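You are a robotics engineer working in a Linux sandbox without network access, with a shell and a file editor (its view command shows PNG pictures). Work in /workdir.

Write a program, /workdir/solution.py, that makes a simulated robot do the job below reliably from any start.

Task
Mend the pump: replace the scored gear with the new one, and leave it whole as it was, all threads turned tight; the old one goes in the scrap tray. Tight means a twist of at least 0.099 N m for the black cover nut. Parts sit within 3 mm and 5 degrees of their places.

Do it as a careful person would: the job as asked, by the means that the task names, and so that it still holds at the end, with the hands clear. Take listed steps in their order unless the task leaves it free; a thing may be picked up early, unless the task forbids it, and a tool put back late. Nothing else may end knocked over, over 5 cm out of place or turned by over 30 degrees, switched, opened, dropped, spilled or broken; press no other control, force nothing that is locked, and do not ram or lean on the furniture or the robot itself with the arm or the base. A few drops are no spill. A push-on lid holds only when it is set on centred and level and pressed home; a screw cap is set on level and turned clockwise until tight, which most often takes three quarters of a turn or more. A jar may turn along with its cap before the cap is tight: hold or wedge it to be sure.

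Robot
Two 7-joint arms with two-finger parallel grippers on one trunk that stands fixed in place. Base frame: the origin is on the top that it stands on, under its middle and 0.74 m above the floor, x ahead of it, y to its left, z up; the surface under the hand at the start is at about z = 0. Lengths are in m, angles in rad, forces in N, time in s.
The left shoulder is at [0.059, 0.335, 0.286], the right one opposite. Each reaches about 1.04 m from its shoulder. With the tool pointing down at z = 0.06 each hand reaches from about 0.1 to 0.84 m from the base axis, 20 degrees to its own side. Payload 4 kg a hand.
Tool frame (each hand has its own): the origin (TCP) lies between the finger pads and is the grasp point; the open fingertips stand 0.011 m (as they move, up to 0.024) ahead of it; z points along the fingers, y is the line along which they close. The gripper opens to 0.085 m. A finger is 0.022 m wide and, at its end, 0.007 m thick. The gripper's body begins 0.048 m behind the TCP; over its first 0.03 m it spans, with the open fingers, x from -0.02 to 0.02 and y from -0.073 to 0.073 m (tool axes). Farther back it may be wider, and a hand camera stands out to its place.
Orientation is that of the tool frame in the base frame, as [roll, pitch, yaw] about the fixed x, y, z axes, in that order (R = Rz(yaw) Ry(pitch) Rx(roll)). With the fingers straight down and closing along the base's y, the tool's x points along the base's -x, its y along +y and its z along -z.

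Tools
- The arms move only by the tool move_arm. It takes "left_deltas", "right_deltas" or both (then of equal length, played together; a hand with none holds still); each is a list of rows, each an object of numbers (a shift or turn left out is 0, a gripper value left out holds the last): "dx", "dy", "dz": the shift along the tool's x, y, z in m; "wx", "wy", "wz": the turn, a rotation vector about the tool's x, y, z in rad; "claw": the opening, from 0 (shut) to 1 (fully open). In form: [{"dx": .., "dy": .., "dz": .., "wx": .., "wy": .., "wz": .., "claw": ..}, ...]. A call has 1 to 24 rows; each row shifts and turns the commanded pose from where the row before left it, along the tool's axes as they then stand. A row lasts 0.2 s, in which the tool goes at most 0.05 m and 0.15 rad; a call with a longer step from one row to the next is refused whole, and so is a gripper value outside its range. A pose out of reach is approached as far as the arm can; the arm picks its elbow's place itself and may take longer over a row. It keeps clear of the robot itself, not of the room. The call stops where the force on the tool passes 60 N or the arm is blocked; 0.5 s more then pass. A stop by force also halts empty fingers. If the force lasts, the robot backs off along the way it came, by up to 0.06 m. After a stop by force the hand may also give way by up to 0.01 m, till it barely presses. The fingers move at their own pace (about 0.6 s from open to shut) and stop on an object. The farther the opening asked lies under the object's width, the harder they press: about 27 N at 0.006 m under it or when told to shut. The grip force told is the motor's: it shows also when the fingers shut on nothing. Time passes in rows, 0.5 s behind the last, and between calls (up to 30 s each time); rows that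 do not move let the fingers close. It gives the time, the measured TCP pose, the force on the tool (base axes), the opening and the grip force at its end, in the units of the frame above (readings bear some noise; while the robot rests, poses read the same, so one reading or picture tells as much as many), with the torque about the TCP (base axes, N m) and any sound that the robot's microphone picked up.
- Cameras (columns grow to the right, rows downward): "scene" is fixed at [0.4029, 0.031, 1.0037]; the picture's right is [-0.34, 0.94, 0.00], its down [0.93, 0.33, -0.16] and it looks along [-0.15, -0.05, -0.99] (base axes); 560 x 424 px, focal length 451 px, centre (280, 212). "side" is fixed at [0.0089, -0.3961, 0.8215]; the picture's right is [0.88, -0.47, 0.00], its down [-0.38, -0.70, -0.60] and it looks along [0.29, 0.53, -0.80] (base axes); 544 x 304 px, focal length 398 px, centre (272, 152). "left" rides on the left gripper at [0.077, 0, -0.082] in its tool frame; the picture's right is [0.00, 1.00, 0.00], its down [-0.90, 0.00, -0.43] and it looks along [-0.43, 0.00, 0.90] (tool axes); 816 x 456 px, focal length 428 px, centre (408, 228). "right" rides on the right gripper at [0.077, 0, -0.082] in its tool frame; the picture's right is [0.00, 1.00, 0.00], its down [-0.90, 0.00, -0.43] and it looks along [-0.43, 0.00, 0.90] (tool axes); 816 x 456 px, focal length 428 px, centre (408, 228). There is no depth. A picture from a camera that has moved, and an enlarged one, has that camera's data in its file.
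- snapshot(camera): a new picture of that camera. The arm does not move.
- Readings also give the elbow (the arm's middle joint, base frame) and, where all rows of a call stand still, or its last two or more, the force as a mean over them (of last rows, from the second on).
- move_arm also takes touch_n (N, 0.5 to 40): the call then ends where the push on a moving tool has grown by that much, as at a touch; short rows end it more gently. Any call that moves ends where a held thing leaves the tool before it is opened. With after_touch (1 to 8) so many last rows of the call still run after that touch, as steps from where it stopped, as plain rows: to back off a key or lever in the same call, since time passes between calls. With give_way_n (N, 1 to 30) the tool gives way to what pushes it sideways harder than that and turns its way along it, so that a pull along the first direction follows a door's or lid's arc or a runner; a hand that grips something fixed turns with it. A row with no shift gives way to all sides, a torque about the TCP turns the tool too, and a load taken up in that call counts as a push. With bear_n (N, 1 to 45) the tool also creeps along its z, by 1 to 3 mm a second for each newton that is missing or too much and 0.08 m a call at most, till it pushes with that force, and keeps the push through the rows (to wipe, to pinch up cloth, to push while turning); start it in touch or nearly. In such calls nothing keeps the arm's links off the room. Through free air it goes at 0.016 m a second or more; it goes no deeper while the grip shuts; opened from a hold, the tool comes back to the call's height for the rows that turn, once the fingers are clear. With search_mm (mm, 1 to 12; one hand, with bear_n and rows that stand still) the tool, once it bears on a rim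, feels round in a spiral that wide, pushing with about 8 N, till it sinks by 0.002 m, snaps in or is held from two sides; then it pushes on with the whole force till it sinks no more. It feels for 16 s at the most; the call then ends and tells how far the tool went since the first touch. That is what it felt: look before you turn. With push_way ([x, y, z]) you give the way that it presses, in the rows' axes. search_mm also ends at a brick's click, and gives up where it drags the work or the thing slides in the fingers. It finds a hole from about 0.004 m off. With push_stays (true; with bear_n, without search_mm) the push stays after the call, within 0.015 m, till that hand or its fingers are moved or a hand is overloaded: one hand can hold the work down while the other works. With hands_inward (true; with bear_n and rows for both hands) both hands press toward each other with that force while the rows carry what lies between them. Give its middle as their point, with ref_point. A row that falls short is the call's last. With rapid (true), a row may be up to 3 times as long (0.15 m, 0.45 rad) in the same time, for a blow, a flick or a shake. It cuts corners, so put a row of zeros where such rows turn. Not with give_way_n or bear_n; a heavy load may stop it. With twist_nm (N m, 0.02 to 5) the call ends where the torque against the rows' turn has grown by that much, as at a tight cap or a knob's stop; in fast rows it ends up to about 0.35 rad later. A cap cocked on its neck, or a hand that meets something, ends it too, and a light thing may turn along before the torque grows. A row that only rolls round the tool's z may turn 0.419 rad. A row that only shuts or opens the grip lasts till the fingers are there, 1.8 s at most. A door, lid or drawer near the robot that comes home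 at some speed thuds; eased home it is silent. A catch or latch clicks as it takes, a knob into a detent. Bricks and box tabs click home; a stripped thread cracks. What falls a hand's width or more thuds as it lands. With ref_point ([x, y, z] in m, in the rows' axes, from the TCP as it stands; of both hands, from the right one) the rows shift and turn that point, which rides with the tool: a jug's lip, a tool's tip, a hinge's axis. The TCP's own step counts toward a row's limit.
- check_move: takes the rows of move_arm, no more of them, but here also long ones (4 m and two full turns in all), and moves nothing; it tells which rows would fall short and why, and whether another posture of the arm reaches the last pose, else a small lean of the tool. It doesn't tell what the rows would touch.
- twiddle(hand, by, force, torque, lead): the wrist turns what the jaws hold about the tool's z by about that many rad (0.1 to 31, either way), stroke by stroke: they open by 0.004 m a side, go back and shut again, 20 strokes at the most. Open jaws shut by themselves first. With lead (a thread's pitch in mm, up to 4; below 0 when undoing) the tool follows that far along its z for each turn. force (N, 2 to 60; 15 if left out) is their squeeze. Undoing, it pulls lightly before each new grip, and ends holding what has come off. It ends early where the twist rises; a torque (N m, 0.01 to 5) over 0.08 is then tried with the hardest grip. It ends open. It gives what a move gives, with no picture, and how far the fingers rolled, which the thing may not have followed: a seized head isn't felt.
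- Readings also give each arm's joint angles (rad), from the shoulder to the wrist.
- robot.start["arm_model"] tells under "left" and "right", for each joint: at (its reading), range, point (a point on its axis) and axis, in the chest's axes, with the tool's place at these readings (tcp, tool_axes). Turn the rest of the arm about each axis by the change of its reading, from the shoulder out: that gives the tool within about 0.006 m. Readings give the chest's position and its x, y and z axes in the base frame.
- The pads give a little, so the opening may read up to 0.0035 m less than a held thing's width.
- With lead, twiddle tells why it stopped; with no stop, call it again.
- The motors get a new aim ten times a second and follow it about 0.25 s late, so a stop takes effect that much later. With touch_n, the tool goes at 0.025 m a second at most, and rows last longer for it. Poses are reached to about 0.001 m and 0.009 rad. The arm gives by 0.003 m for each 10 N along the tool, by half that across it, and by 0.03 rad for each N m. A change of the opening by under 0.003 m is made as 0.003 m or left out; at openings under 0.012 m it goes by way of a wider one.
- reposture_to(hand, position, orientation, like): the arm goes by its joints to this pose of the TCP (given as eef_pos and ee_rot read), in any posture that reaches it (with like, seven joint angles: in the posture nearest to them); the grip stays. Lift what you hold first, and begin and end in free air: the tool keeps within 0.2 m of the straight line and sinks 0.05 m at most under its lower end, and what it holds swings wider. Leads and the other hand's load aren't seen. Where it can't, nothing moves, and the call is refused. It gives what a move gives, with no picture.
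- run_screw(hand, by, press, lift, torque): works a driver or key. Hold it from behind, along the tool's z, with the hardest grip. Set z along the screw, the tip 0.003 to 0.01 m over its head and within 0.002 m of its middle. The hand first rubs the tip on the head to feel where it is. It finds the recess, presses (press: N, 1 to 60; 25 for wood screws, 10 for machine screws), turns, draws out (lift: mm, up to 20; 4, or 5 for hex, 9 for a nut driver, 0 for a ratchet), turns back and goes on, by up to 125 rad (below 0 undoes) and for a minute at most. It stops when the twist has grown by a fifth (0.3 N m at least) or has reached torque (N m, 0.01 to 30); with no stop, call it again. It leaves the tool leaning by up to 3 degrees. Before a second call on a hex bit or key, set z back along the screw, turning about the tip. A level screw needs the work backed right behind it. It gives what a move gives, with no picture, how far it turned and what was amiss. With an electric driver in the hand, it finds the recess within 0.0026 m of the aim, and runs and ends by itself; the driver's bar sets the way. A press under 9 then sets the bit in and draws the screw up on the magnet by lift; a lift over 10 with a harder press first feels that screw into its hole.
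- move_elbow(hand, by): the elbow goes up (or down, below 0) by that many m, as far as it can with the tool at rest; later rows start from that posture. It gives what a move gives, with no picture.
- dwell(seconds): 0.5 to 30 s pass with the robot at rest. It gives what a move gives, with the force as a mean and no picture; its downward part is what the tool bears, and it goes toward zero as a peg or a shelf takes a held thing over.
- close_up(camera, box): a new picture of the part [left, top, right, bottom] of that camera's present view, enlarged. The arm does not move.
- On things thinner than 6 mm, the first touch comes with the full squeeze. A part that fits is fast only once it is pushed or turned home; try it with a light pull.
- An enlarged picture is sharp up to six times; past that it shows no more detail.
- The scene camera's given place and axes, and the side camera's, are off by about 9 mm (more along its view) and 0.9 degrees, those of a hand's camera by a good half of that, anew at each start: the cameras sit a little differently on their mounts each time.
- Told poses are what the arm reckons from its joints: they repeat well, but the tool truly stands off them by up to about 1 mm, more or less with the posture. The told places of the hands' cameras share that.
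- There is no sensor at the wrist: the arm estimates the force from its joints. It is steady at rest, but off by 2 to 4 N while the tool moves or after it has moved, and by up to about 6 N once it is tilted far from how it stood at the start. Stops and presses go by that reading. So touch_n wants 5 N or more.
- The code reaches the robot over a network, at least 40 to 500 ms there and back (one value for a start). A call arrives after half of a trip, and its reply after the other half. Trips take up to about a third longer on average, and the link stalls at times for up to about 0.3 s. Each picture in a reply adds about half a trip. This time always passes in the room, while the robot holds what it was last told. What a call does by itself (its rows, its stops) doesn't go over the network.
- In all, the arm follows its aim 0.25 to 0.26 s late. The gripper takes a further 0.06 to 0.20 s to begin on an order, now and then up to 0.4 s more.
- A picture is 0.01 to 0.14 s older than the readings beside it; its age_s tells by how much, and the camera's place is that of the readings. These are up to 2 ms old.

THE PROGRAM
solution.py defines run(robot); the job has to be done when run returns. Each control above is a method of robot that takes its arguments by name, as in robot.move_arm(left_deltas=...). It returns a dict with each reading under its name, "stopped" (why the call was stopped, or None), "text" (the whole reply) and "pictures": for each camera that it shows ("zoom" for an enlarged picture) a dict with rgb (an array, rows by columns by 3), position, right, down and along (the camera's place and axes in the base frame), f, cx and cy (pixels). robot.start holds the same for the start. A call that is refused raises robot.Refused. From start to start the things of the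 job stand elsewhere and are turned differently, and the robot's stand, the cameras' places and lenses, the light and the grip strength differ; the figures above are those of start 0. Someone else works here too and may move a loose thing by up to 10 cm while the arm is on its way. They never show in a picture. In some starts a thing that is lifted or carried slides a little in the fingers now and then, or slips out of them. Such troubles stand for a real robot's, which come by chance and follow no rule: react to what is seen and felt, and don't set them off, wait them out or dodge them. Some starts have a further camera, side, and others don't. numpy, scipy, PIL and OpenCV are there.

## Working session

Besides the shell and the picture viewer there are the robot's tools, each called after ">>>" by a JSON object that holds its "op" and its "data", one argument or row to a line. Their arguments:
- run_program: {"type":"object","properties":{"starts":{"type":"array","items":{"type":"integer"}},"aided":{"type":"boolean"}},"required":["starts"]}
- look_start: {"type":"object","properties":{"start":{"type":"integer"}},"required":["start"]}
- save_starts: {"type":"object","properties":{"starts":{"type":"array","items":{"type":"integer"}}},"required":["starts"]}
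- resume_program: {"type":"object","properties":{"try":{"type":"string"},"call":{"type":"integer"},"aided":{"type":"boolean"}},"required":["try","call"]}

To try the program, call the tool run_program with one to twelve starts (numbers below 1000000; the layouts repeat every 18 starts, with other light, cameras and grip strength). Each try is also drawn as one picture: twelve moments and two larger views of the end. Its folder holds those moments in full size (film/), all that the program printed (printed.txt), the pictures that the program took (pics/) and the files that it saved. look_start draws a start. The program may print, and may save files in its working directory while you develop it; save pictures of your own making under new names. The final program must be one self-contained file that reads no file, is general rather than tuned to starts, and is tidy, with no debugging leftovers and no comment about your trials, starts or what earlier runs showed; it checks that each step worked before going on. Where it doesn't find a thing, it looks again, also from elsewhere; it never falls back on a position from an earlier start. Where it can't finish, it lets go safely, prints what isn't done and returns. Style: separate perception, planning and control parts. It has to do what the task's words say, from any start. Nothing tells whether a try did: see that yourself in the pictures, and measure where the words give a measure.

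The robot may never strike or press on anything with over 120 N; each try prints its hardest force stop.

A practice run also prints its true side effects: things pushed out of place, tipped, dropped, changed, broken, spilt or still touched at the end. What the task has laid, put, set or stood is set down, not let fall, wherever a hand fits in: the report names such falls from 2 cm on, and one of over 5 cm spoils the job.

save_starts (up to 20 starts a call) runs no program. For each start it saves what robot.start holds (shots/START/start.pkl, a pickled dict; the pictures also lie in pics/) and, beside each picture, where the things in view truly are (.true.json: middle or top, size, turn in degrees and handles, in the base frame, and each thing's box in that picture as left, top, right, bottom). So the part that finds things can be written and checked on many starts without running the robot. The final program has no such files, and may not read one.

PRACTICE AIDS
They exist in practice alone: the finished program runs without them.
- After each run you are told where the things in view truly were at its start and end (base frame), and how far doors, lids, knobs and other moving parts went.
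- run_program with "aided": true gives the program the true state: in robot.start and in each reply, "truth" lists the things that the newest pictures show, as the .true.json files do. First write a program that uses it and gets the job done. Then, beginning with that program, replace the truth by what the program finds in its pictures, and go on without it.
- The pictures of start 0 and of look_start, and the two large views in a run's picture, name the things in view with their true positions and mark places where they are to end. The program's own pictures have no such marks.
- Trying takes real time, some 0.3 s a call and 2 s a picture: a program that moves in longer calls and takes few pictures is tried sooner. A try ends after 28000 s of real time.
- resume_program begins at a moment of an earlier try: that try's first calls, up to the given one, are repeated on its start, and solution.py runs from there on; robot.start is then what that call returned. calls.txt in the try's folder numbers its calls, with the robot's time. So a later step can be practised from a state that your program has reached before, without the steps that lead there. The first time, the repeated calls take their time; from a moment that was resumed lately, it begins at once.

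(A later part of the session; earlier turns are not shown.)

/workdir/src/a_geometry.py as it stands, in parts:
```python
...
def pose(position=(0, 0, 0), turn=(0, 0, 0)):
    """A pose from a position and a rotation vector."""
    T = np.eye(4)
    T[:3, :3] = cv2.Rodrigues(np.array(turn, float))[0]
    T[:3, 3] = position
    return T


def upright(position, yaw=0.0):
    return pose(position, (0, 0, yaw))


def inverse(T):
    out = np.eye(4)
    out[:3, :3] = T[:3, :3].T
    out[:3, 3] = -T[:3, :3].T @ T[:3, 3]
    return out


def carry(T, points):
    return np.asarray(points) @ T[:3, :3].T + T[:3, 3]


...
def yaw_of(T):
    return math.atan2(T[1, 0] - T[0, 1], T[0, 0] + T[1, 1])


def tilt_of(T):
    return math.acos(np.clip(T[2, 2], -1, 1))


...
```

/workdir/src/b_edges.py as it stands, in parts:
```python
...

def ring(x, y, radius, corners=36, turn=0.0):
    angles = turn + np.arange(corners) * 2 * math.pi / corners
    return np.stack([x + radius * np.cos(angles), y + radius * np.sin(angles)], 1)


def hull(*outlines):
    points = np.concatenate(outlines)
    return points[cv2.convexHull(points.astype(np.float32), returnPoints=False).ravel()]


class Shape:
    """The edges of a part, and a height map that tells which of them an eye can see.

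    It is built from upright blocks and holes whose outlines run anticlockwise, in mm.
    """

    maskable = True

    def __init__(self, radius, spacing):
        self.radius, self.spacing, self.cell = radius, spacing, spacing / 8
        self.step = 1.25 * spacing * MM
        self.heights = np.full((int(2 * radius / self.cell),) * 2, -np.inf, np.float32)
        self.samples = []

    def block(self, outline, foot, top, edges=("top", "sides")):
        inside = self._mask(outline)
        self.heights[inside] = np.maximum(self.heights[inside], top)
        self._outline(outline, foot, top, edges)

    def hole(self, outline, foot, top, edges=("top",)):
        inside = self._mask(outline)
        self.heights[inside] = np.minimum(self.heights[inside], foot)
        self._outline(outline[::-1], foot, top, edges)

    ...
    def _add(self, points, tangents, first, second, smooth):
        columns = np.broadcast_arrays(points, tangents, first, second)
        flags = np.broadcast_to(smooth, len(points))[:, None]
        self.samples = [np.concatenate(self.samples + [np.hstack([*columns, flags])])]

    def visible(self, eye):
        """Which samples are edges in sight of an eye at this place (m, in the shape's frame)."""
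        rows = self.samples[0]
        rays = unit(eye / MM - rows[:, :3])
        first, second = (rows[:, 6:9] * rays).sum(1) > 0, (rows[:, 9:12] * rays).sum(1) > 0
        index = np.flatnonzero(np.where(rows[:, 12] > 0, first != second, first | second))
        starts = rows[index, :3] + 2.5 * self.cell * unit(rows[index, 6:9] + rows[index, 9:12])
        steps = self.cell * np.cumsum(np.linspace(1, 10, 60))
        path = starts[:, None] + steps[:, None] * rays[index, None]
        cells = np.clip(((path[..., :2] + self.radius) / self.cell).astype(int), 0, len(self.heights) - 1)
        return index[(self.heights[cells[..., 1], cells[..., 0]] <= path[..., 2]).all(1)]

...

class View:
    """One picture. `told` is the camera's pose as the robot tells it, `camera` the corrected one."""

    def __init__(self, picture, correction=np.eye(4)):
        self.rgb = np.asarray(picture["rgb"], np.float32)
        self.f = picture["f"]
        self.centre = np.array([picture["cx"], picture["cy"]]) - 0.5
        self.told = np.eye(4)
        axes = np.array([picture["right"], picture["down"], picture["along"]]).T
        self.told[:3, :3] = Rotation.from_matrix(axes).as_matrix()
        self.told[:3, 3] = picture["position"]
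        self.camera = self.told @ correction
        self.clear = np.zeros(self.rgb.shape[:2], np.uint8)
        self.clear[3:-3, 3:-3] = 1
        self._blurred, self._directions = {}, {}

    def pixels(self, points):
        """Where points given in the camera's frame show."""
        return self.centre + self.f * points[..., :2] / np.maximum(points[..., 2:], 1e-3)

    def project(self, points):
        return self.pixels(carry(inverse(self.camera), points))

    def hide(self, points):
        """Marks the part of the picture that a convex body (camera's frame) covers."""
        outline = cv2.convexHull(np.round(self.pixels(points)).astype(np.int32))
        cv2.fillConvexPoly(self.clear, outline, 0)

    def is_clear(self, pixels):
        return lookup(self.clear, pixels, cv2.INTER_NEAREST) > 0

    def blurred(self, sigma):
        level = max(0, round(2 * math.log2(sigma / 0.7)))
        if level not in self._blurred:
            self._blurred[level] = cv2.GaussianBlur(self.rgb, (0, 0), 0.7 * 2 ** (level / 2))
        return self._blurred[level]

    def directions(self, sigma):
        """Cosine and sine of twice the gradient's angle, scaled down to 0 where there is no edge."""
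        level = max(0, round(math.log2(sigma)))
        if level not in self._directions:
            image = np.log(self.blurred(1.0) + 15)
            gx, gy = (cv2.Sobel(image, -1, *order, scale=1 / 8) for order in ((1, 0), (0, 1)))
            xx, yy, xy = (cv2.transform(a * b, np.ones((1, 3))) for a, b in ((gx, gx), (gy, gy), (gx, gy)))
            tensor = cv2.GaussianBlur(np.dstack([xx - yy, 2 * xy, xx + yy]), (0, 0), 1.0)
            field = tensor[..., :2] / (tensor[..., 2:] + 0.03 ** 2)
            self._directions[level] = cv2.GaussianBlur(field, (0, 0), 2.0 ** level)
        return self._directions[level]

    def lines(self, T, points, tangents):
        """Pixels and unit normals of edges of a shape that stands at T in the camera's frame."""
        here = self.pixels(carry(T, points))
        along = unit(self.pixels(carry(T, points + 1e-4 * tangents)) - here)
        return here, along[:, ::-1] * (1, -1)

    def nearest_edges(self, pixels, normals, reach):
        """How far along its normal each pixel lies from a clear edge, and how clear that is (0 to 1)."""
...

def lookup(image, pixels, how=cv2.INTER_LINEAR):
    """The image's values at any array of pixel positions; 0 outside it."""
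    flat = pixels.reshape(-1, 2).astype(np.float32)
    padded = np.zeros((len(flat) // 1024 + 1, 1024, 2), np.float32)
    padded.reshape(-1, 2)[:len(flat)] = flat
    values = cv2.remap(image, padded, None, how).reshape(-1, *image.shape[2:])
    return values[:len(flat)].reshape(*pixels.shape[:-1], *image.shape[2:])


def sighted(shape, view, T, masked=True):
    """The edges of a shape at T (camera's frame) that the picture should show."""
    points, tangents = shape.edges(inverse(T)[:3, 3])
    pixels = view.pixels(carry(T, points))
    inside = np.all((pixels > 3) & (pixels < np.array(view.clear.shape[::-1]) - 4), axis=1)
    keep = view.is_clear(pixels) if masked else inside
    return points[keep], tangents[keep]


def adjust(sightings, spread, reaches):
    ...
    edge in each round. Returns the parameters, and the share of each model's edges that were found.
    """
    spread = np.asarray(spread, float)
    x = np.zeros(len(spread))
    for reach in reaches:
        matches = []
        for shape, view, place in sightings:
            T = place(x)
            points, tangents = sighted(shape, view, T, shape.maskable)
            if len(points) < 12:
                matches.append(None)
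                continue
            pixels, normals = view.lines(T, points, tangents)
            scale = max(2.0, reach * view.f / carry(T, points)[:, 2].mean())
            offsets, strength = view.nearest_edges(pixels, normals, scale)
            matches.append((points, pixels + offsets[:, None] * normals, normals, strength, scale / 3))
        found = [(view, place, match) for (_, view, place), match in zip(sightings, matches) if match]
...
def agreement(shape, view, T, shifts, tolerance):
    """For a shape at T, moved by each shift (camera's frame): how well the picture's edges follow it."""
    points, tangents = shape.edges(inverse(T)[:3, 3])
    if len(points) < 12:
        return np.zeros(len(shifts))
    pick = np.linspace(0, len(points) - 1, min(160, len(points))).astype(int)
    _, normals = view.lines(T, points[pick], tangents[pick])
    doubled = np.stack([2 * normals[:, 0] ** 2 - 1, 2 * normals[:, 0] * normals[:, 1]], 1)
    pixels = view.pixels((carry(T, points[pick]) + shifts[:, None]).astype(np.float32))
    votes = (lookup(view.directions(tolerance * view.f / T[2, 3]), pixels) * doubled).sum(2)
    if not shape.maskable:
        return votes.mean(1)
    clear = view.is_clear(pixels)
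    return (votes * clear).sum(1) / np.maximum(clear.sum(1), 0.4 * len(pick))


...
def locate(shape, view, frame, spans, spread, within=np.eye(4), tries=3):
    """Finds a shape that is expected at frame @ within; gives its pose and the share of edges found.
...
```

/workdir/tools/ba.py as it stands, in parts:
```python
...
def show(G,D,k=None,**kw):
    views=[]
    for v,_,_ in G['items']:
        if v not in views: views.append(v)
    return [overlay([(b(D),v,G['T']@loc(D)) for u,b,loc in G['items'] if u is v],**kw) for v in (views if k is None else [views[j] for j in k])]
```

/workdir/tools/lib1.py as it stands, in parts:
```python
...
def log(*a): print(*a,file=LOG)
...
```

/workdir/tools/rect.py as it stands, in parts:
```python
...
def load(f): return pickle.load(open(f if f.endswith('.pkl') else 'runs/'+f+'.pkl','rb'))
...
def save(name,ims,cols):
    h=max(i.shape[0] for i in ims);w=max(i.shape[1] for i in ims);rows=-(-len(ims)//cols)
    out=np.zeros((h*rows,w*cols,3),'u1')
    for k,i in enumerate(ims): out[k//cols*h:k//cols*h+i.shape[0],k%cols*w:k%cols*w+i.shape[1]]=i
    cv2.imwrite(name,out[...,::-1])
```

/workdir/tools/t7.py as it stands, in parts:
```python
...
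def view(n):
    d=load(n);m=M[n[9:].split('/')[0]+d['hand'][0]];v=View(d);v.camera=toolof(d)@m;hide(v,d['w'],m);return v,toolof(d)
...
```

View /workdir/view/a.png

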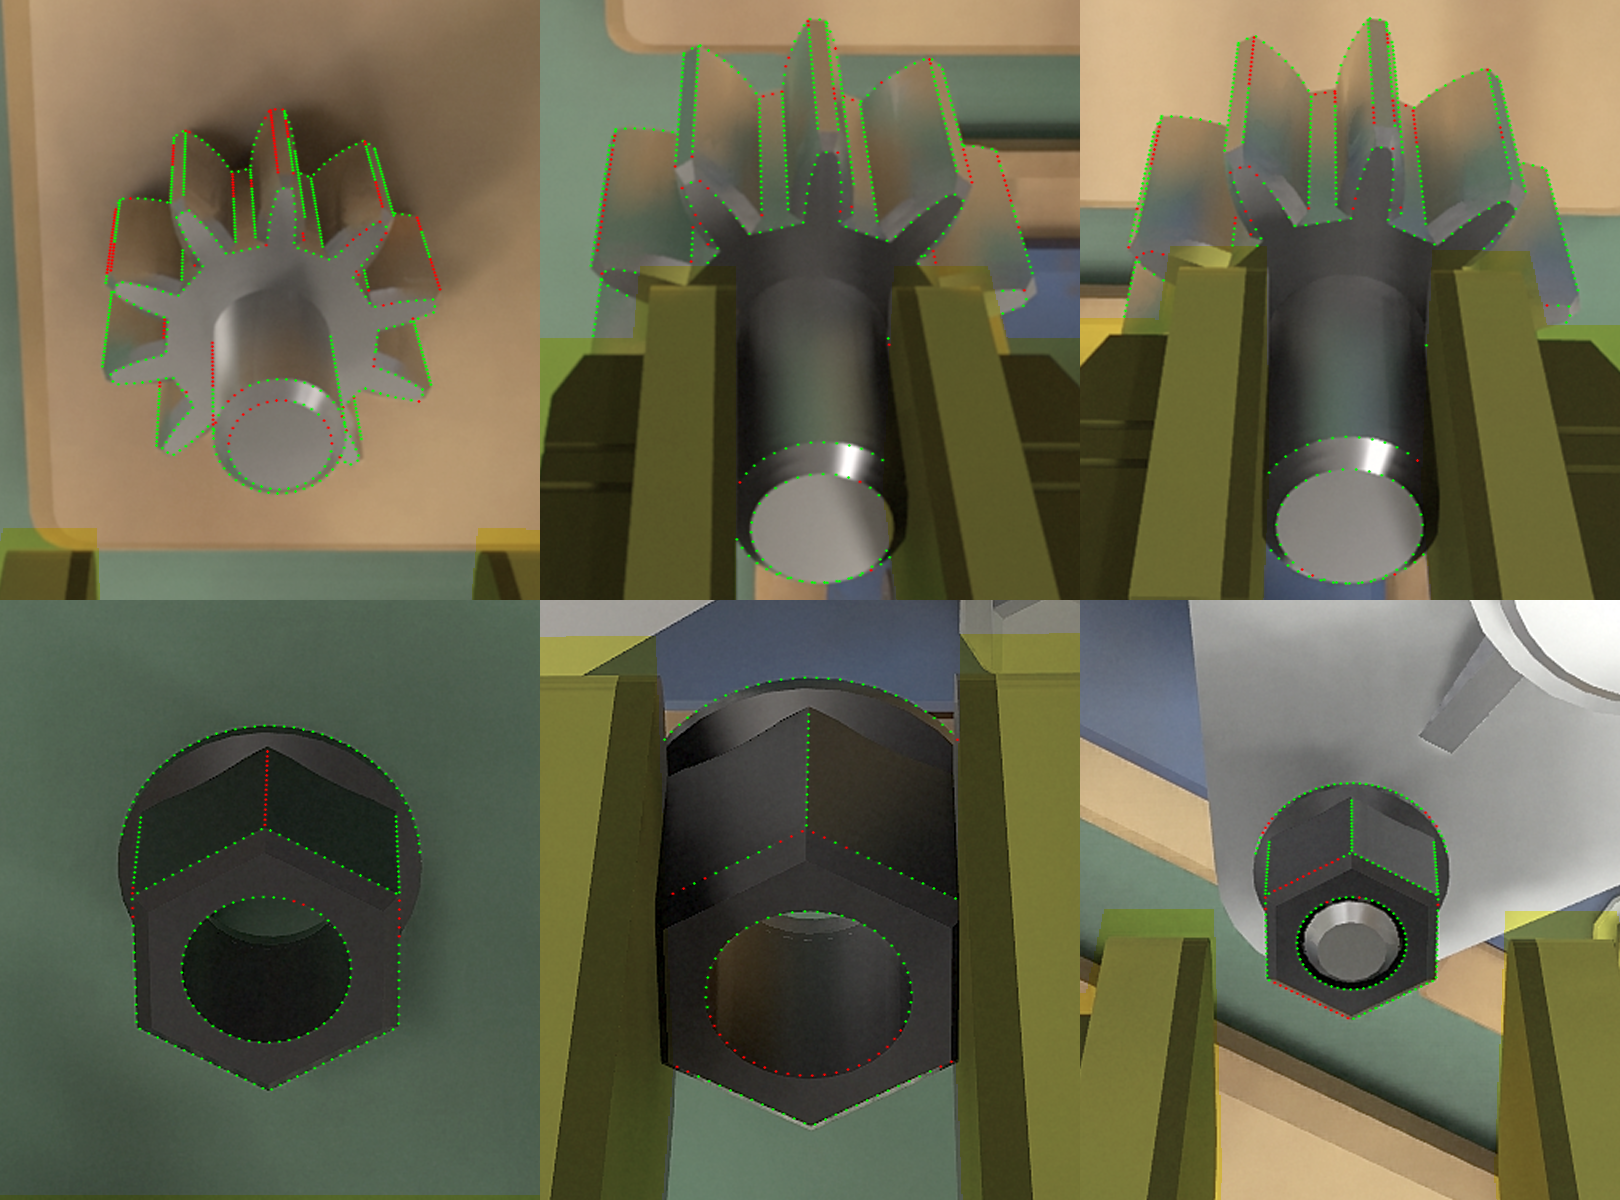

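```bash
cd /workdir
python3 - <<'E'
s=open('/workdir/src/b_edges.py').read()
old=s[s.index('class Shape:'):s.index('    def block(')]
new='''class Shape:
    """The edges of a part, and a height map that tells which of them an eye can see.

    It is built from upright blocks and holes whose outlines run anticlockwise, in mm. The edges are
    sampled every `spacing` mm. `face` is the height of its most telling outline, and it looks the
    same after a turn by `period`. A shape that is not `maskable` belongs to the gripper itself.
    """

    def __init__(self, radius, spacing, face=0.0, period=2 * math.pi, maskable=True):
        self.radius, self.spacing, self.face, self.period, self.maskable = radius, spacing, face, period, maskable
        self.cell, self.step = spacing / 8, 1.25 * spacing * MM
        self.heights = np.full((int(2 * radius / self.cell),) * 2, -np.inf, np.float32)
        self.samples = np.zeros((0, 13))

'''
s=s.replace(old,new)
s=s.replace("self.samples = [np.concatenate(self.samples + [np.hstack([*columns, flags])])]","self.samples = np.vstack([self.samples, np.hstack([*columns, flags])])")
s=s.replace("self.samples[0]","self.samples")
s=s.replace('''    def visible(self, eye):''','''    def drop(self, unwanted):
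        """Leaves out the samples for which unwanted(x, y, z) holds."""
        self.samples = self.samples[~unwanted(*self.samples[:, :3].T)]

    def visible(self, eye):''')
old=s[s.index('class View:'):s.index('    def pixels(')]
new='''class View:
    """One picture, with the camera's pose in the base frame."""

    def __init__(self, picture, camera):
        self.rgb = np.asarray(picture["rgb"], np.float32)
        self.f = picture["f"]
        self.centre = np.array([picture["cx"], picture["cy"]]) - 0.5
        self.camera = camera
        self.clear = np.zeros(self.rgb.shape[:2], np.uint8)
        self.clear[3:-3, 3:-3] = 1
        self._blurred, self._directions = {}, {}

'''
s=s.replace(old,new)
old=s[s.index('    def directions('):s.index('    def lines(')]
new='''    def directions(self, sigma):
        level = max(0, round(math.log2(sigma)))
        if level not in self._directions:
            self._directions[level] = edge_directions(self.blurred(1.0), 2.0 ** level)
        return self._directions[level]

    def plan(self, height, cell):
        """The work area as it would look from straight above if it all lay at this height.

        Gives the image, which of its cells are in sight, and their places.
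        """
        x, y = np.meshgrid(*(np.arange(*span, cell, dtype=np.float32) for span in WORK_AREA))
        places = np.dstack([x, y, np.full_like(x, height)])
        pixels = self.project(places)
        blur = 0.4 * cell * self.f / (self.camera[2, 3] - height)
        return lookup(self.blurred(blur), pixels), self.is_clear(pixels), places

'''
s=s.replace(old,new)
s=s.replace('''def lookup(''','''def edge_directions(image, sigma):
    """Cosine and sine of twice the gradient's angle, fading to 0 where there is no edge."""
    image = np.log(image + 15)
    gx, gy = (cv2.Sobel(image, -1, *order, scale=1 / 8) for order in ((1, 0), (0, 1)))
    xx, yy, xy = (cv2.transform(a * b, np.ones((1, 3))) for a, b in ((gx, gx), (gy, gy), (gx, gy)))
    tensor = cv2.GaussianBlur(np.dstack([xx - yy, 2 * xy, xx + yy]), (0, 0), 1.0)
    return cv2.GaussianBlur(tensor[..., :2] / (tensor[..., 2:] + 0.03 ** 2), (0, 0), sigma)


def doubled(normals):
    return np.stack([2 * normals[:, 0] ** 2 - 1, 2 * normals[:, 0] * normals[:, 1]], 1)


def lookup(''',1)
s=s.replace('''    doubled = np.stack([2 * normals[:, 0] ** 2 - 1, 2 * normals[:, 0] * normals[:, 1]], 1)
''','').replace("pixels) * doubled).sum(2)","pixels) * doubled(normals)).sum(2)")
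s=s.replace('''def sighted(shape, view, T, masked=True):''','''def sighted(shape, view, T):''').replace("if masked else inside","if shape.maskable else inside").replace("sighted(shape, view, T, shape.maskable)","sighted(shape, view, T)")
s=s.replace('''def ring(x''','''WORK_AREA = ((0.04, 0.66), (-0.52, 0.52))


def ring(x''',1)
s+='''

def peaks(score, places, apart, count):
    """The cells of the highest scores, at least `apart` (m) from one another."""
    score = score.copy()
    for _ in range(count):
        cell = np.unravel_index(np.argmax(score), score.shape)
        if score[cell] <= 0:
            return
        yield cell
        score[np.abs(places[..., :2] - places[cell][:2]).max(2) < apart] = 0


def scan(shape, view, floor, count):
    """The likeliest poses anywhere in the picture of a shape that stands upright at this height."""
    cell = 0.75 * shape.step
    image, clear, places = view.plan(floor + shape.face * MM, cell)
    field = edge_directions(image, 0.7) * cv2.erode(clear.astype(np.uint8), np.ones((7, 7)))[..., None]
    rim = shape.samples[(np.abs(shape.samples[:, 2] - shape.face) < 0.01) & (shape.samples[:, 5] == 0)]
    half = math.ceil(np.linalg.norm(rim[:, :2], axis=1).max() * MM / cell)
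    best, best_yaw = np.zeros(clear.shape, np.float32), np.zeros(clear.shape, np.float32)
    for yaw in np.arange(0, shape.period, min(2 / half, shape.period / 6)):
        turn = upright((0, 0, 0), yaw)
        columns, rows = (np.round(carry(turn, rim[:, :3])[:, :2] * MM / cell).astype(int) + half).T
        kernel = np.zeros((2 * half + 1, 2 * half + 1, 2), np.float32)
        np.add.at(kernel, (rows, columns), -doubled(carry(turn, rim[:, 3:6])) / len(rim))
        score = sum(cv2.filter2D(field[..., k], -1, kernel[..., k]) for k in (0, 1))
        best_yaw[score > best] = yaw
        best = np.maximum(best, score)
    return [upright((*places[cell][:2], floor), best_yaw[cell]) for cell in peaks(best, places, half * cell, count)]
'''
open('/workdir/src/b_edges.py','w').write(s)
E
cat > src/c_models.py <<'E'


# ======================================================================================
# Perception: the parts' shapes (mm)
# ======================================================================================
# The pump's frame lies on the bench under its middle, with y toward the single stud.

STUDS = ((0, 51), (-38, -43), (38, -43))
DRIVE, IDLER = (0, -21), (0, 11)
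POCKET_FLOOR, BODY_TOP, COVER_TOP, STUD_TOP, PUMP_TOP = 44.0, 68.0, 76.25, 88.3, 106.0
BOARD_TOP, TRAY_FLOOR, TRAY_RIM = 14.0, 4.0, 30.0
TOOTH, FLAT, PITCH = 36 * DEG, 60 * DEG, 1.25


def rounded_box(half_x, half_y, radius):
    return hull(*(ring(a * (half_x - radius), b * (half_y - radius), radius, 24) for a in (1, -1) for b in (1, -1)))


def housing_outline():
    return hull(*(ring(*stud, 11.05, 48) for stud in STUDS), ring(*DRIVE, 33.1, 24), ring(*IDLER, 33.1, 24))


def add_cover(shape, foot):
    shape.block(housing_outline(), foot, foot + COVER_TOP - BODY_TOP, ("top", "foot"))
    shape.block(hull(ring(*DRIVE, 13), ring(*IDLER, 13)), foot, foot + 24, ())
    shape.block(ring(*DRIVE, 9.2), foot + 24, foot + 25.5, ("top",))
    shape.block(ring(*IDLER, 10), foot + 24, foot + 27.2, ("top",))


def add_shaft(shape, centre, foot, top):
    shape.block(ring(*centre, 6.5), foot, top - 1.55)
    shape.block(ring(*centre, 5), top - 1.55, top, ("top",))


@functools.cache
def pump_shape(covered):
    shape = Shape(100, 2, face=COVER_TOP if covered else BODY_TOP)
    shape.block(rounded_box(62.1, 80.1, 6.4), BOARD_TOP, 20.7, ("top",))
    for x, y in ((50.1, 68.1), (-50.1, 68.1), (50.1, -68.1), (-50.1, -68.1)):
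        shape.block(ring(x, y, 7.15), 24, 24.8, ("top",))
        shape.block(ring(x, y, 5), 24.8, 29, ())
    shape.block(rounded_box(60, 11, 1) + (0, -5), 24, 60, ())
    shape.block(housing_outline(), 24, BODY_TOP, ("sides",) if covered else ("sides", "top"))
    if covered:
        add_cover(shape, BODY_TOP)
    else:
        for centre in (DRIVE, IDLER):
            shape.hole(ring(*centre, 20.6), POCKET_FLOOR, BODY_TOP)
        shape.drop(lambda x, y, z: (np.abs(x) < 21) & (np.abs(y + 5) < 9))
    add_shaft(shape, DRIVE, BODY_TOP + (25.5 if covered else 0), PUMP_TOP)
    for stud in STUDS:
        shape.block(ring(*stud, 7 if covered else 4), BODY_TOP, 84, () if covered else ("sides",))
        shape.block(ring(*stud, 2.6), 84, STUD_TOP, ("top",))
    return shape


@functools.cache
def cover_shape():
    shape = Shape(70, 1.5, face=COVER_TOP - BODY_TOP)
    add_cover(shape, 0)
    for stud in STUDS:
        shape.hole(ring(*stud, 4.43), 0, COVER_TOP - BODY_TOP)
    shape.hole(ring(*DRIVE, 7.1), 0, 25.5)
    return shape


def teeth(flank):
    """A gear's outline from one flank's (radius, half width) points; a tooth points along x."""
    tooth = np.concatenate([np.array(flank) * (1, -1), flank[::-1]])
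    return np.concatenate([tooth @ upright((0, 0, 0), k * TOOTH)[:2, :2].T for k in range(10)])


@functools.cache
def gear_shape(sunk=False, top=46.0):
    """A gear; of one that is sunk in the pump only the top and the shaft show."""
    shape = Shape(22, 0.9, face=24, period=TOOTH)
    flanks = () if sunk else ("foot", "sides")
    shape.block(teeth([(11.6, 2.6), (14.3, 2.5), (17, 1.8), (19.2, 0.8)]), 1.3, 22.5, flanks)
    shape.block(teeth([(11.6, 1.45), (15, 1.33), (18.2, 0.75)]), 22.5, 24, ("top",))
    add_shaft(shape, (0, 0), 24, top)
    return shape


@functools.cache
def nut_shape():
    """A flange nut; two of its corners lie on x."""
    shape = Shape(10, 0.5, face=11.05, period=FLAT)
    shape.block(ring(0, 0, 7.84), 0, 0.6, ("foot",))
    shape.block(ring(0, 0, 7.5, 6), 2, 10.23)
    shape.block(ring(0, 0, 6.8, 6), 10.23, 11.05, ("top",))
    shape.hole(ring(0, 0, 4.15), 0, 11.05)
    return shape


@functools.cache
def tray_shape():
    shape = Shape(100, 4, face=TRAY_RIM, period=math.pi)
    shape.block(rounded_box(60, 80, 12), 0, TRAY_RIM, ("top",))
    return shape


@functools.cache
def pad_shape():
    """A finger pad: y runs along the finger and is 0 at its tip, z is 0 on the gripping face."""
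    shape = Shape(40, 0.8, maskable=False)
    outline = hull(ring(6.07, -4.93, 4.93, 32), ring(-6.07, -4.93, 4.93, 32), np.array([[11, -37.62], [-11, -37.62]]))
    shape.block(outline, -6.63, -1.58, ("foot", "sides"))
    shape.block(outline, -1.58, 0, ("foot", "top"))
    shape.drop(lambda x, y, z: (y < -37.61) & (np.abs(x) < 10.99))
    return shape


def fingertip(opening):
    """How far the fingertips stand ahead of the grasp point; their linkage swings on an arc."""
    return math.sqrt(0.05715 ** 2 - (opening / 2 - 0.0056) ** 2) - 0.03268


def pad_pose(opening, side):
    """Where the pad on one side (0 or 1) stands in the hand's frame."""
    return upright((0, 0, 0), side * math.pi) @ pose((0, -opening / 2 - 0.12 * MM, -fingertip(opening)), -X * math.pi / 2)


def finger_boxes(opening):
    """The corners of boxes (hand's frame) that together enclose both fingers."""
    face, tip = opening / 2 / MM, -fingertip(opening) / MM
    boxes = (((-11, 11.3), (face - 0.1, face + 7.2), (tip + 1, tip + 38)),
             ((-8, 8), (face, face + 16), (tip + 6, tip + 38)),
             ((-14, 14), (face + 2, face + 40), (tip + 38, 60)))
    return [np.array([(x, side * y, z) for x in xs for y in ys for z in zs]) * MM
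            for xs, ys, zs in boxes for side in (1, -1)]
E
cat > tools/dev.py <<'E'
import sys,glob,pickle,os,time
sys.path.insert(0,'/workdir/tools')
for f in sorted(glob.glob('/workdir/src/[a-%s]_*.py'%os.environ.get('UPTO','z'))): exec(compile(open(f).read(),f,'exec'))
from rect import load,rect,save
np.set_printoptions(precision=3,suppress=True,linewidth=200)
FL=pose(turn=X*math.pi)
def handof(d):
    T=np.eye(4);T[:3,:3]=d['R'];T[:3,3]=d['p'];return T@FL
MOUNTS={k:FL@v for k,v in pickle.load(open('/workdir/view/mounts.pkl','rb')).items()}
def oldview(n):
    d=load(n);m=MOUNTS[n[9:].split('/')[0]+d['hand'][0]];H=handof(d);v=View(d,H@m)
    for b in finger_boxes(d['w']): v.hide(carry(inverse(m),b))
    return v,H
def overlay(view,items,scale=1,gamma=0.7,crop=None):
    """items: (shape, pose in base)"""
    im=cv2.resize((255*(view.rgb/255)**gamma).astype('u1'),None,fx=scale,fy=scale,interpolation=cv2.INTER_CUBIC)
    im[cv2.resize(view.clear,None,fx=scale,fy=scale,interpolation=cv2.INTER_NEAREST)==0,2]//=2
    allp=[]
    for shape,T in items:
        T=inverse(view.camera)@T;p,t=sighted(shape,view,T)
        if not len(p): continue
        px,n=view.lines(T,p,t);o,s=view.nearest_edges(px,n,3);allp.append(px)
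        for q,a,b in zip((px+.5)*scale-.5,o,s):
            cv2.circle(im,tuple(np.round(q*16).astype(int)),int(16*0.8),(0,255,0) if abs(a)<1 and b>.3 else (255,0,0),-1,cv2.LINE_AA,4)
    if crop and allp:
        c=np.concatenate(allp);c=(c.min(0)+c.max(0))/2*scale;w,h=crop
        x=int(np.clip(c[0]-w/2,0,max(0,im.shape[1]-w)));y=int(np.clip(c[1]-h/2,0,max(0,im.shape[0]-h)));im=im[y:y+h,x:x+w]
    return im
def fmt(T): return '(%.1f %.1f %.1f) yaw %.1f tilt %.1f'%(*(T[:3,3]*1e3),yaw_of(T)/DEG,tilt_of(T)/DEG)
E
cat > tools/t8.py <<'E'
exec(open('tools/dev.py').read())
ims=[]
for s in (0,1,2,8,9,4,5,6,7,10,11,15):
    v,H=oldview(f'013_start{s}/lsurvey');items=[];print('start',s)
    for name,sh,floor,spans in (('pump',pump_shape(True),0,[.006,.006,0,0,0,4*DEG]),('gear',gear_shape(),.014,[.003,.003,0,0,0,6*DEG]),('tray',tray_shape(),0,[.01,.01,0,0,0,5*DEG])):
        t=time.time();c=scan(sh,v,floor,3);t1=time.time()
        r=[locate(sh,v,T,spans,[0,0,.002,.01,.01,0]) for T in c]
        print('  ',name,' | '.join(fmt(T)[:-9]+' s%.2f'%u for T,u in r),'%.1fs %.1fs'%(t1-t,time.time()-t1));items.append((sh,r[0][0]))
    if s in (1,5,7,10): ims.append(overlay(v,items))
save('view/a.png',ims,2)
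E
python3 tools/t8.py
```

```text
start 0
   pump (292.9 52.7 1.5) yaw 0.0 s0.98 | (311.3 -129.5 0.2) yaw -60.2 s0.16 | (239.0 232.5 -0.1) yaw 166.2 s0.12 1.4s 0.2s
   gear (218.6 214.9 14.4) yaw 14.2 s0.71 | (286.0 128.8 13.8) yaw 25.1 s0.23 | (344.4 -0.5 14.5) yaw 4.2 s0.36 0.7s 0.3s
   tray (292.8 53.2 -0.9) yaw 1.6 s0.68 | (251.5 230.7 -0.1) yaw -0.0 s0.45 | (341.0 -167.3 -0.7) yaw 100.7 s0.84 0.2s 0.1s
start 1
   pump (296.9 52.7 0.8) yaw 0.0 s1.00 | (315.3 -110.1 0.1) yaw -67.4 s0.17 | (256.0 319.0 0.6) yaw 108.0 s0.08 1.4s 0.2s
   gear (197.8 256.1 14.1) yaw 8.3 s0.73 | (292.0 129.6 13.9) yaw 13.6 s0.31 | (312.2 -375.7 14.1) yaw -2.2 s0.32 0.6s 0.3s
   tray (296.7 53.7 -0.5) yaw 1.5 s0.67 | (348.6 -149.1 -0.7) yaw 92.9 s0.87 | (303.8 230.5 -0.2) yaw 179.9 s0.21 0.2s 0.1s
start 2
   pump (293.2 52.1 1.1) yaw -0.0 s0.99 | (259.1 244.0 0.5) yaw -74.7 s0.11 | (342.4 -122.3 -0.4) yaw -87.8 s0.25 1.4s 0.2s
   gear (265.0 264.3 14.5) yaw 9.1 s0.79 | (345.2 -3.8 14.1) yaw 13.2 s0.42 | (495.1 36.7 14.0) yaw 3.1 s0.15 0.6s 0.3s
   tray (294.7 52.7 -0.7) yaw -0.0 s0.77 | (252.6 230.6 -0.1) yaw -0.1 s0.45 | (351.2 -156.4 1.4) yaw 74.3 s0.85 0.2s 0.1s
start 8
   pump (294.9 52.2 1.8) yaw -0.1 s0.97 | (253.9 207.8 -0.4) yaw -0.0 s0.17 | (306.2 -178.0 0.4) yaw -64.1 s0.25 1.3s 0.2s
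   gear (238.5 276.2 13.8) yaw 31.1 s0.64 | (348.3 -4.2 13.6) yaw 14.2 s0.34 | (289.4 129.3 13.7) yaw 12.3 s0.26 0.6s 0.2s
   tray (294.0 53.0 0.2) yaw 0.2 s0.56 | (254.2 230.6 -0.0) yaw 0.2 s0.46 | (307.2 -181.6 -0.0) yaw 126.5 s0.85 0.2s 0.1s
start 9
   pump (293.4 51.7 1.6) yaw -0.1 s0.98 | (286.8 -121.7 -0.0) yaw -61.8 s0.19 | (337.1 224.4 -0.0) yaw -179.6 s0.13 1.2s 0.2s
   gear (200.6 215.9 14.6) yaw 10.2 s0.76 | (286.9 128.7 13.9) yaw 23.0 s0.27 | (346.6 -3.4 13.4) yaw 10.0 s0.41 0.6s 0.2s
   tray (311.3 -156.6 -0.1) yaw 96.6 s0.52 | (294.8 50.1 -1.1) yaw -0.0 s0.74 | (294.5 227.0 0.1) yaw 2.3 s0.22 0.2s 0.1s
start 4
   pump (293.3 -18.3 1.2) yaw 0.1 s0.97 | (314.6 -203.3 0.1) yaw 47.4 s0.24 | (357.4 317.2 -0.0) yaw 17.1 s0.17 1.3s 0.2s
   gear (199.1 167.8 14.1) yaw 31.0 s0.74 | (231.6 38.7 14.2) yaw 9.4 s0.24 | (261.0 -84.3 13.7) yaw 5.9 s0.29 0.6s 0.3s
   tray (293.8 -247.3 -1.9) yaw 63.9 s0.93 | (294.9 -18.8 -0.9) yaw 0.1 s0.74 | (300.9 162.3 -0.1) yaw 0.0 s0.19 0.2s 0.1s
start 5
   pump (217.1 -88.5 3.0) yaw 0.0 s0.91 | (302.4 -280.0 -0.1) yaw -43.2 s0.15 | (237.2 -250.6 -0.4) yaw -9.7 s0.24 1.3s 0.2s
   gear (140.1 152.7 15.0) yaw 16.2 s0.73 | (259.4 -167.0 14.2) yaw 12.5 s0.36 | (154.0 -24.7 13.6) yaw -1.2 s0.25 0.6s 0.2s
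   tray (257.9 -311.9 -3.2) yaw 62.4 s0.90 | (265.9 93.8 0.1) yaw 0.0 s0.45 | (216.5 -87.2 -1.8) yaw 0.1 s0.84 0.2s 0.1s
start 6
   pump (293.9 -18.2 1.1) yaw -0.0 s0.97 | (250.8 168.0 -0.7) yaw 177.5 s0.09 | (314.5 -177.2 0.2) yaw -14.6 s0.24 1.2s 0.2s
   gear (241.6 163.0 14.4) yaw 1.6 s0.77 | (493.5 -39.7 14.0) yaw 2.5 s0.17 | (244.6 -84.7 14.0) yaw 7.0 s0.39 0.5s 0.2s
   tray (277.0 -211.5 -0.4) yaw 96.1 s0.99 | (295.4 -18.6 -1.3) yaw -0.1 s0.74 | (253.2 174.1 0.1) yaw -0.2 s0.45 0.2s 0.1s
start 7
   pump (223.6 -89.3 1.4) yaw 0.0 s0.88 | (258.7 -212.5 0.4) yaw 76.9 s0.24 | (298.7 260.2 -0.3) yaw 10.6 s0.11 1.2s 0.2s
   gear (147.0 119.7 14.7) yaw 8.1 s0.73 | (156.2 -148.6 14.0) yaw 13.8 s0.18 | (481.6 157.7 14.1) yaw 7.3 s0.22 0.5s 0.2s
   tray (245.4 -275.4 0.4) yaw 93.3 s0.96 | (271.6 92.2 0.2) yaw 0.1 s0.46 | (225.0 -88.3 1.0) yaw 0.9 s0.56 0.2s 0.1s
start 10
   pump (292.6 -19.0 2.1) yaw -0.1 s0.96 | (312.4 -208.9 -0.8) yaw 104.8 s0.15 | (246.2 157.3 0.0) yaw -174.9 s0.16 1.2s 0.2s
   gear (238.4 144.3 14.4) yaw 22.9 s0.63 | (239.1 -83.3 13.7) yaw 9.8 s0.35 | (492.9 -33.5 13.8) yaw -5.1 s0.17 0.5s 0.2s
   tray (315.1 -233.1 -4.6) yaw 97.4 s0.95 | (292.6 -17.7 -0.7) yaw 1.4 s0.58 | (246.4 154.9 0.1) yaw 5.1 s0.47 0.2s 0.1s
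start 11
   pump (222.7 -89.6 1.8) yaw 0.0 s0.88 | (284.9 -250.0 0.3) yaw 114.1 s0.20 | (296.7 264.0 0.4) yaw 16.5 s0.15 1.2s 0.2s
   gear (152.5 144.7 14.5) yaw 14.8 s0.77 | (156.8 -74.5 14.1) yaw 7.9 s0.23 | (471.7 72.4 14.0) yaw 9.9 s0.29 0.5s 0.2s
   tray (278.0 -313.4 0.0) yaw 123.7 s1.00 | (223.5 -88.4 0.1) yaw -2.0 s0.63 | (270.9 92.4 -0.1) yaw -0.2 s0.45 0.2s 0.1s
start 15
   pump (223.2 -89.8 2.0) yaw 0.1 s0.91 | (257.8 -217.7 -0.2) yaw 82.5 s0.24 | (303.5 258.4 -0.3) yaw 3.8 s0.17 1.2s 0.2s
   gear (126.2 111.9 14.4) yaw 16.0 s0.72 | (267.7 -168.9 14.0) yaw 20.3 s0.33 | (162.4 -166.3 14.0) yaw 3.2 s0.28 0.5s 0.2s
   tray (245.0 -277.8 -0.0) yaw 98.3 s0.65 | (271.3 93.4 -0.1) yaw -0.1 s0.44 | (223.8 -89.3 -0.7) yaw -2.1 s0.59 0.2s 0.1s
```

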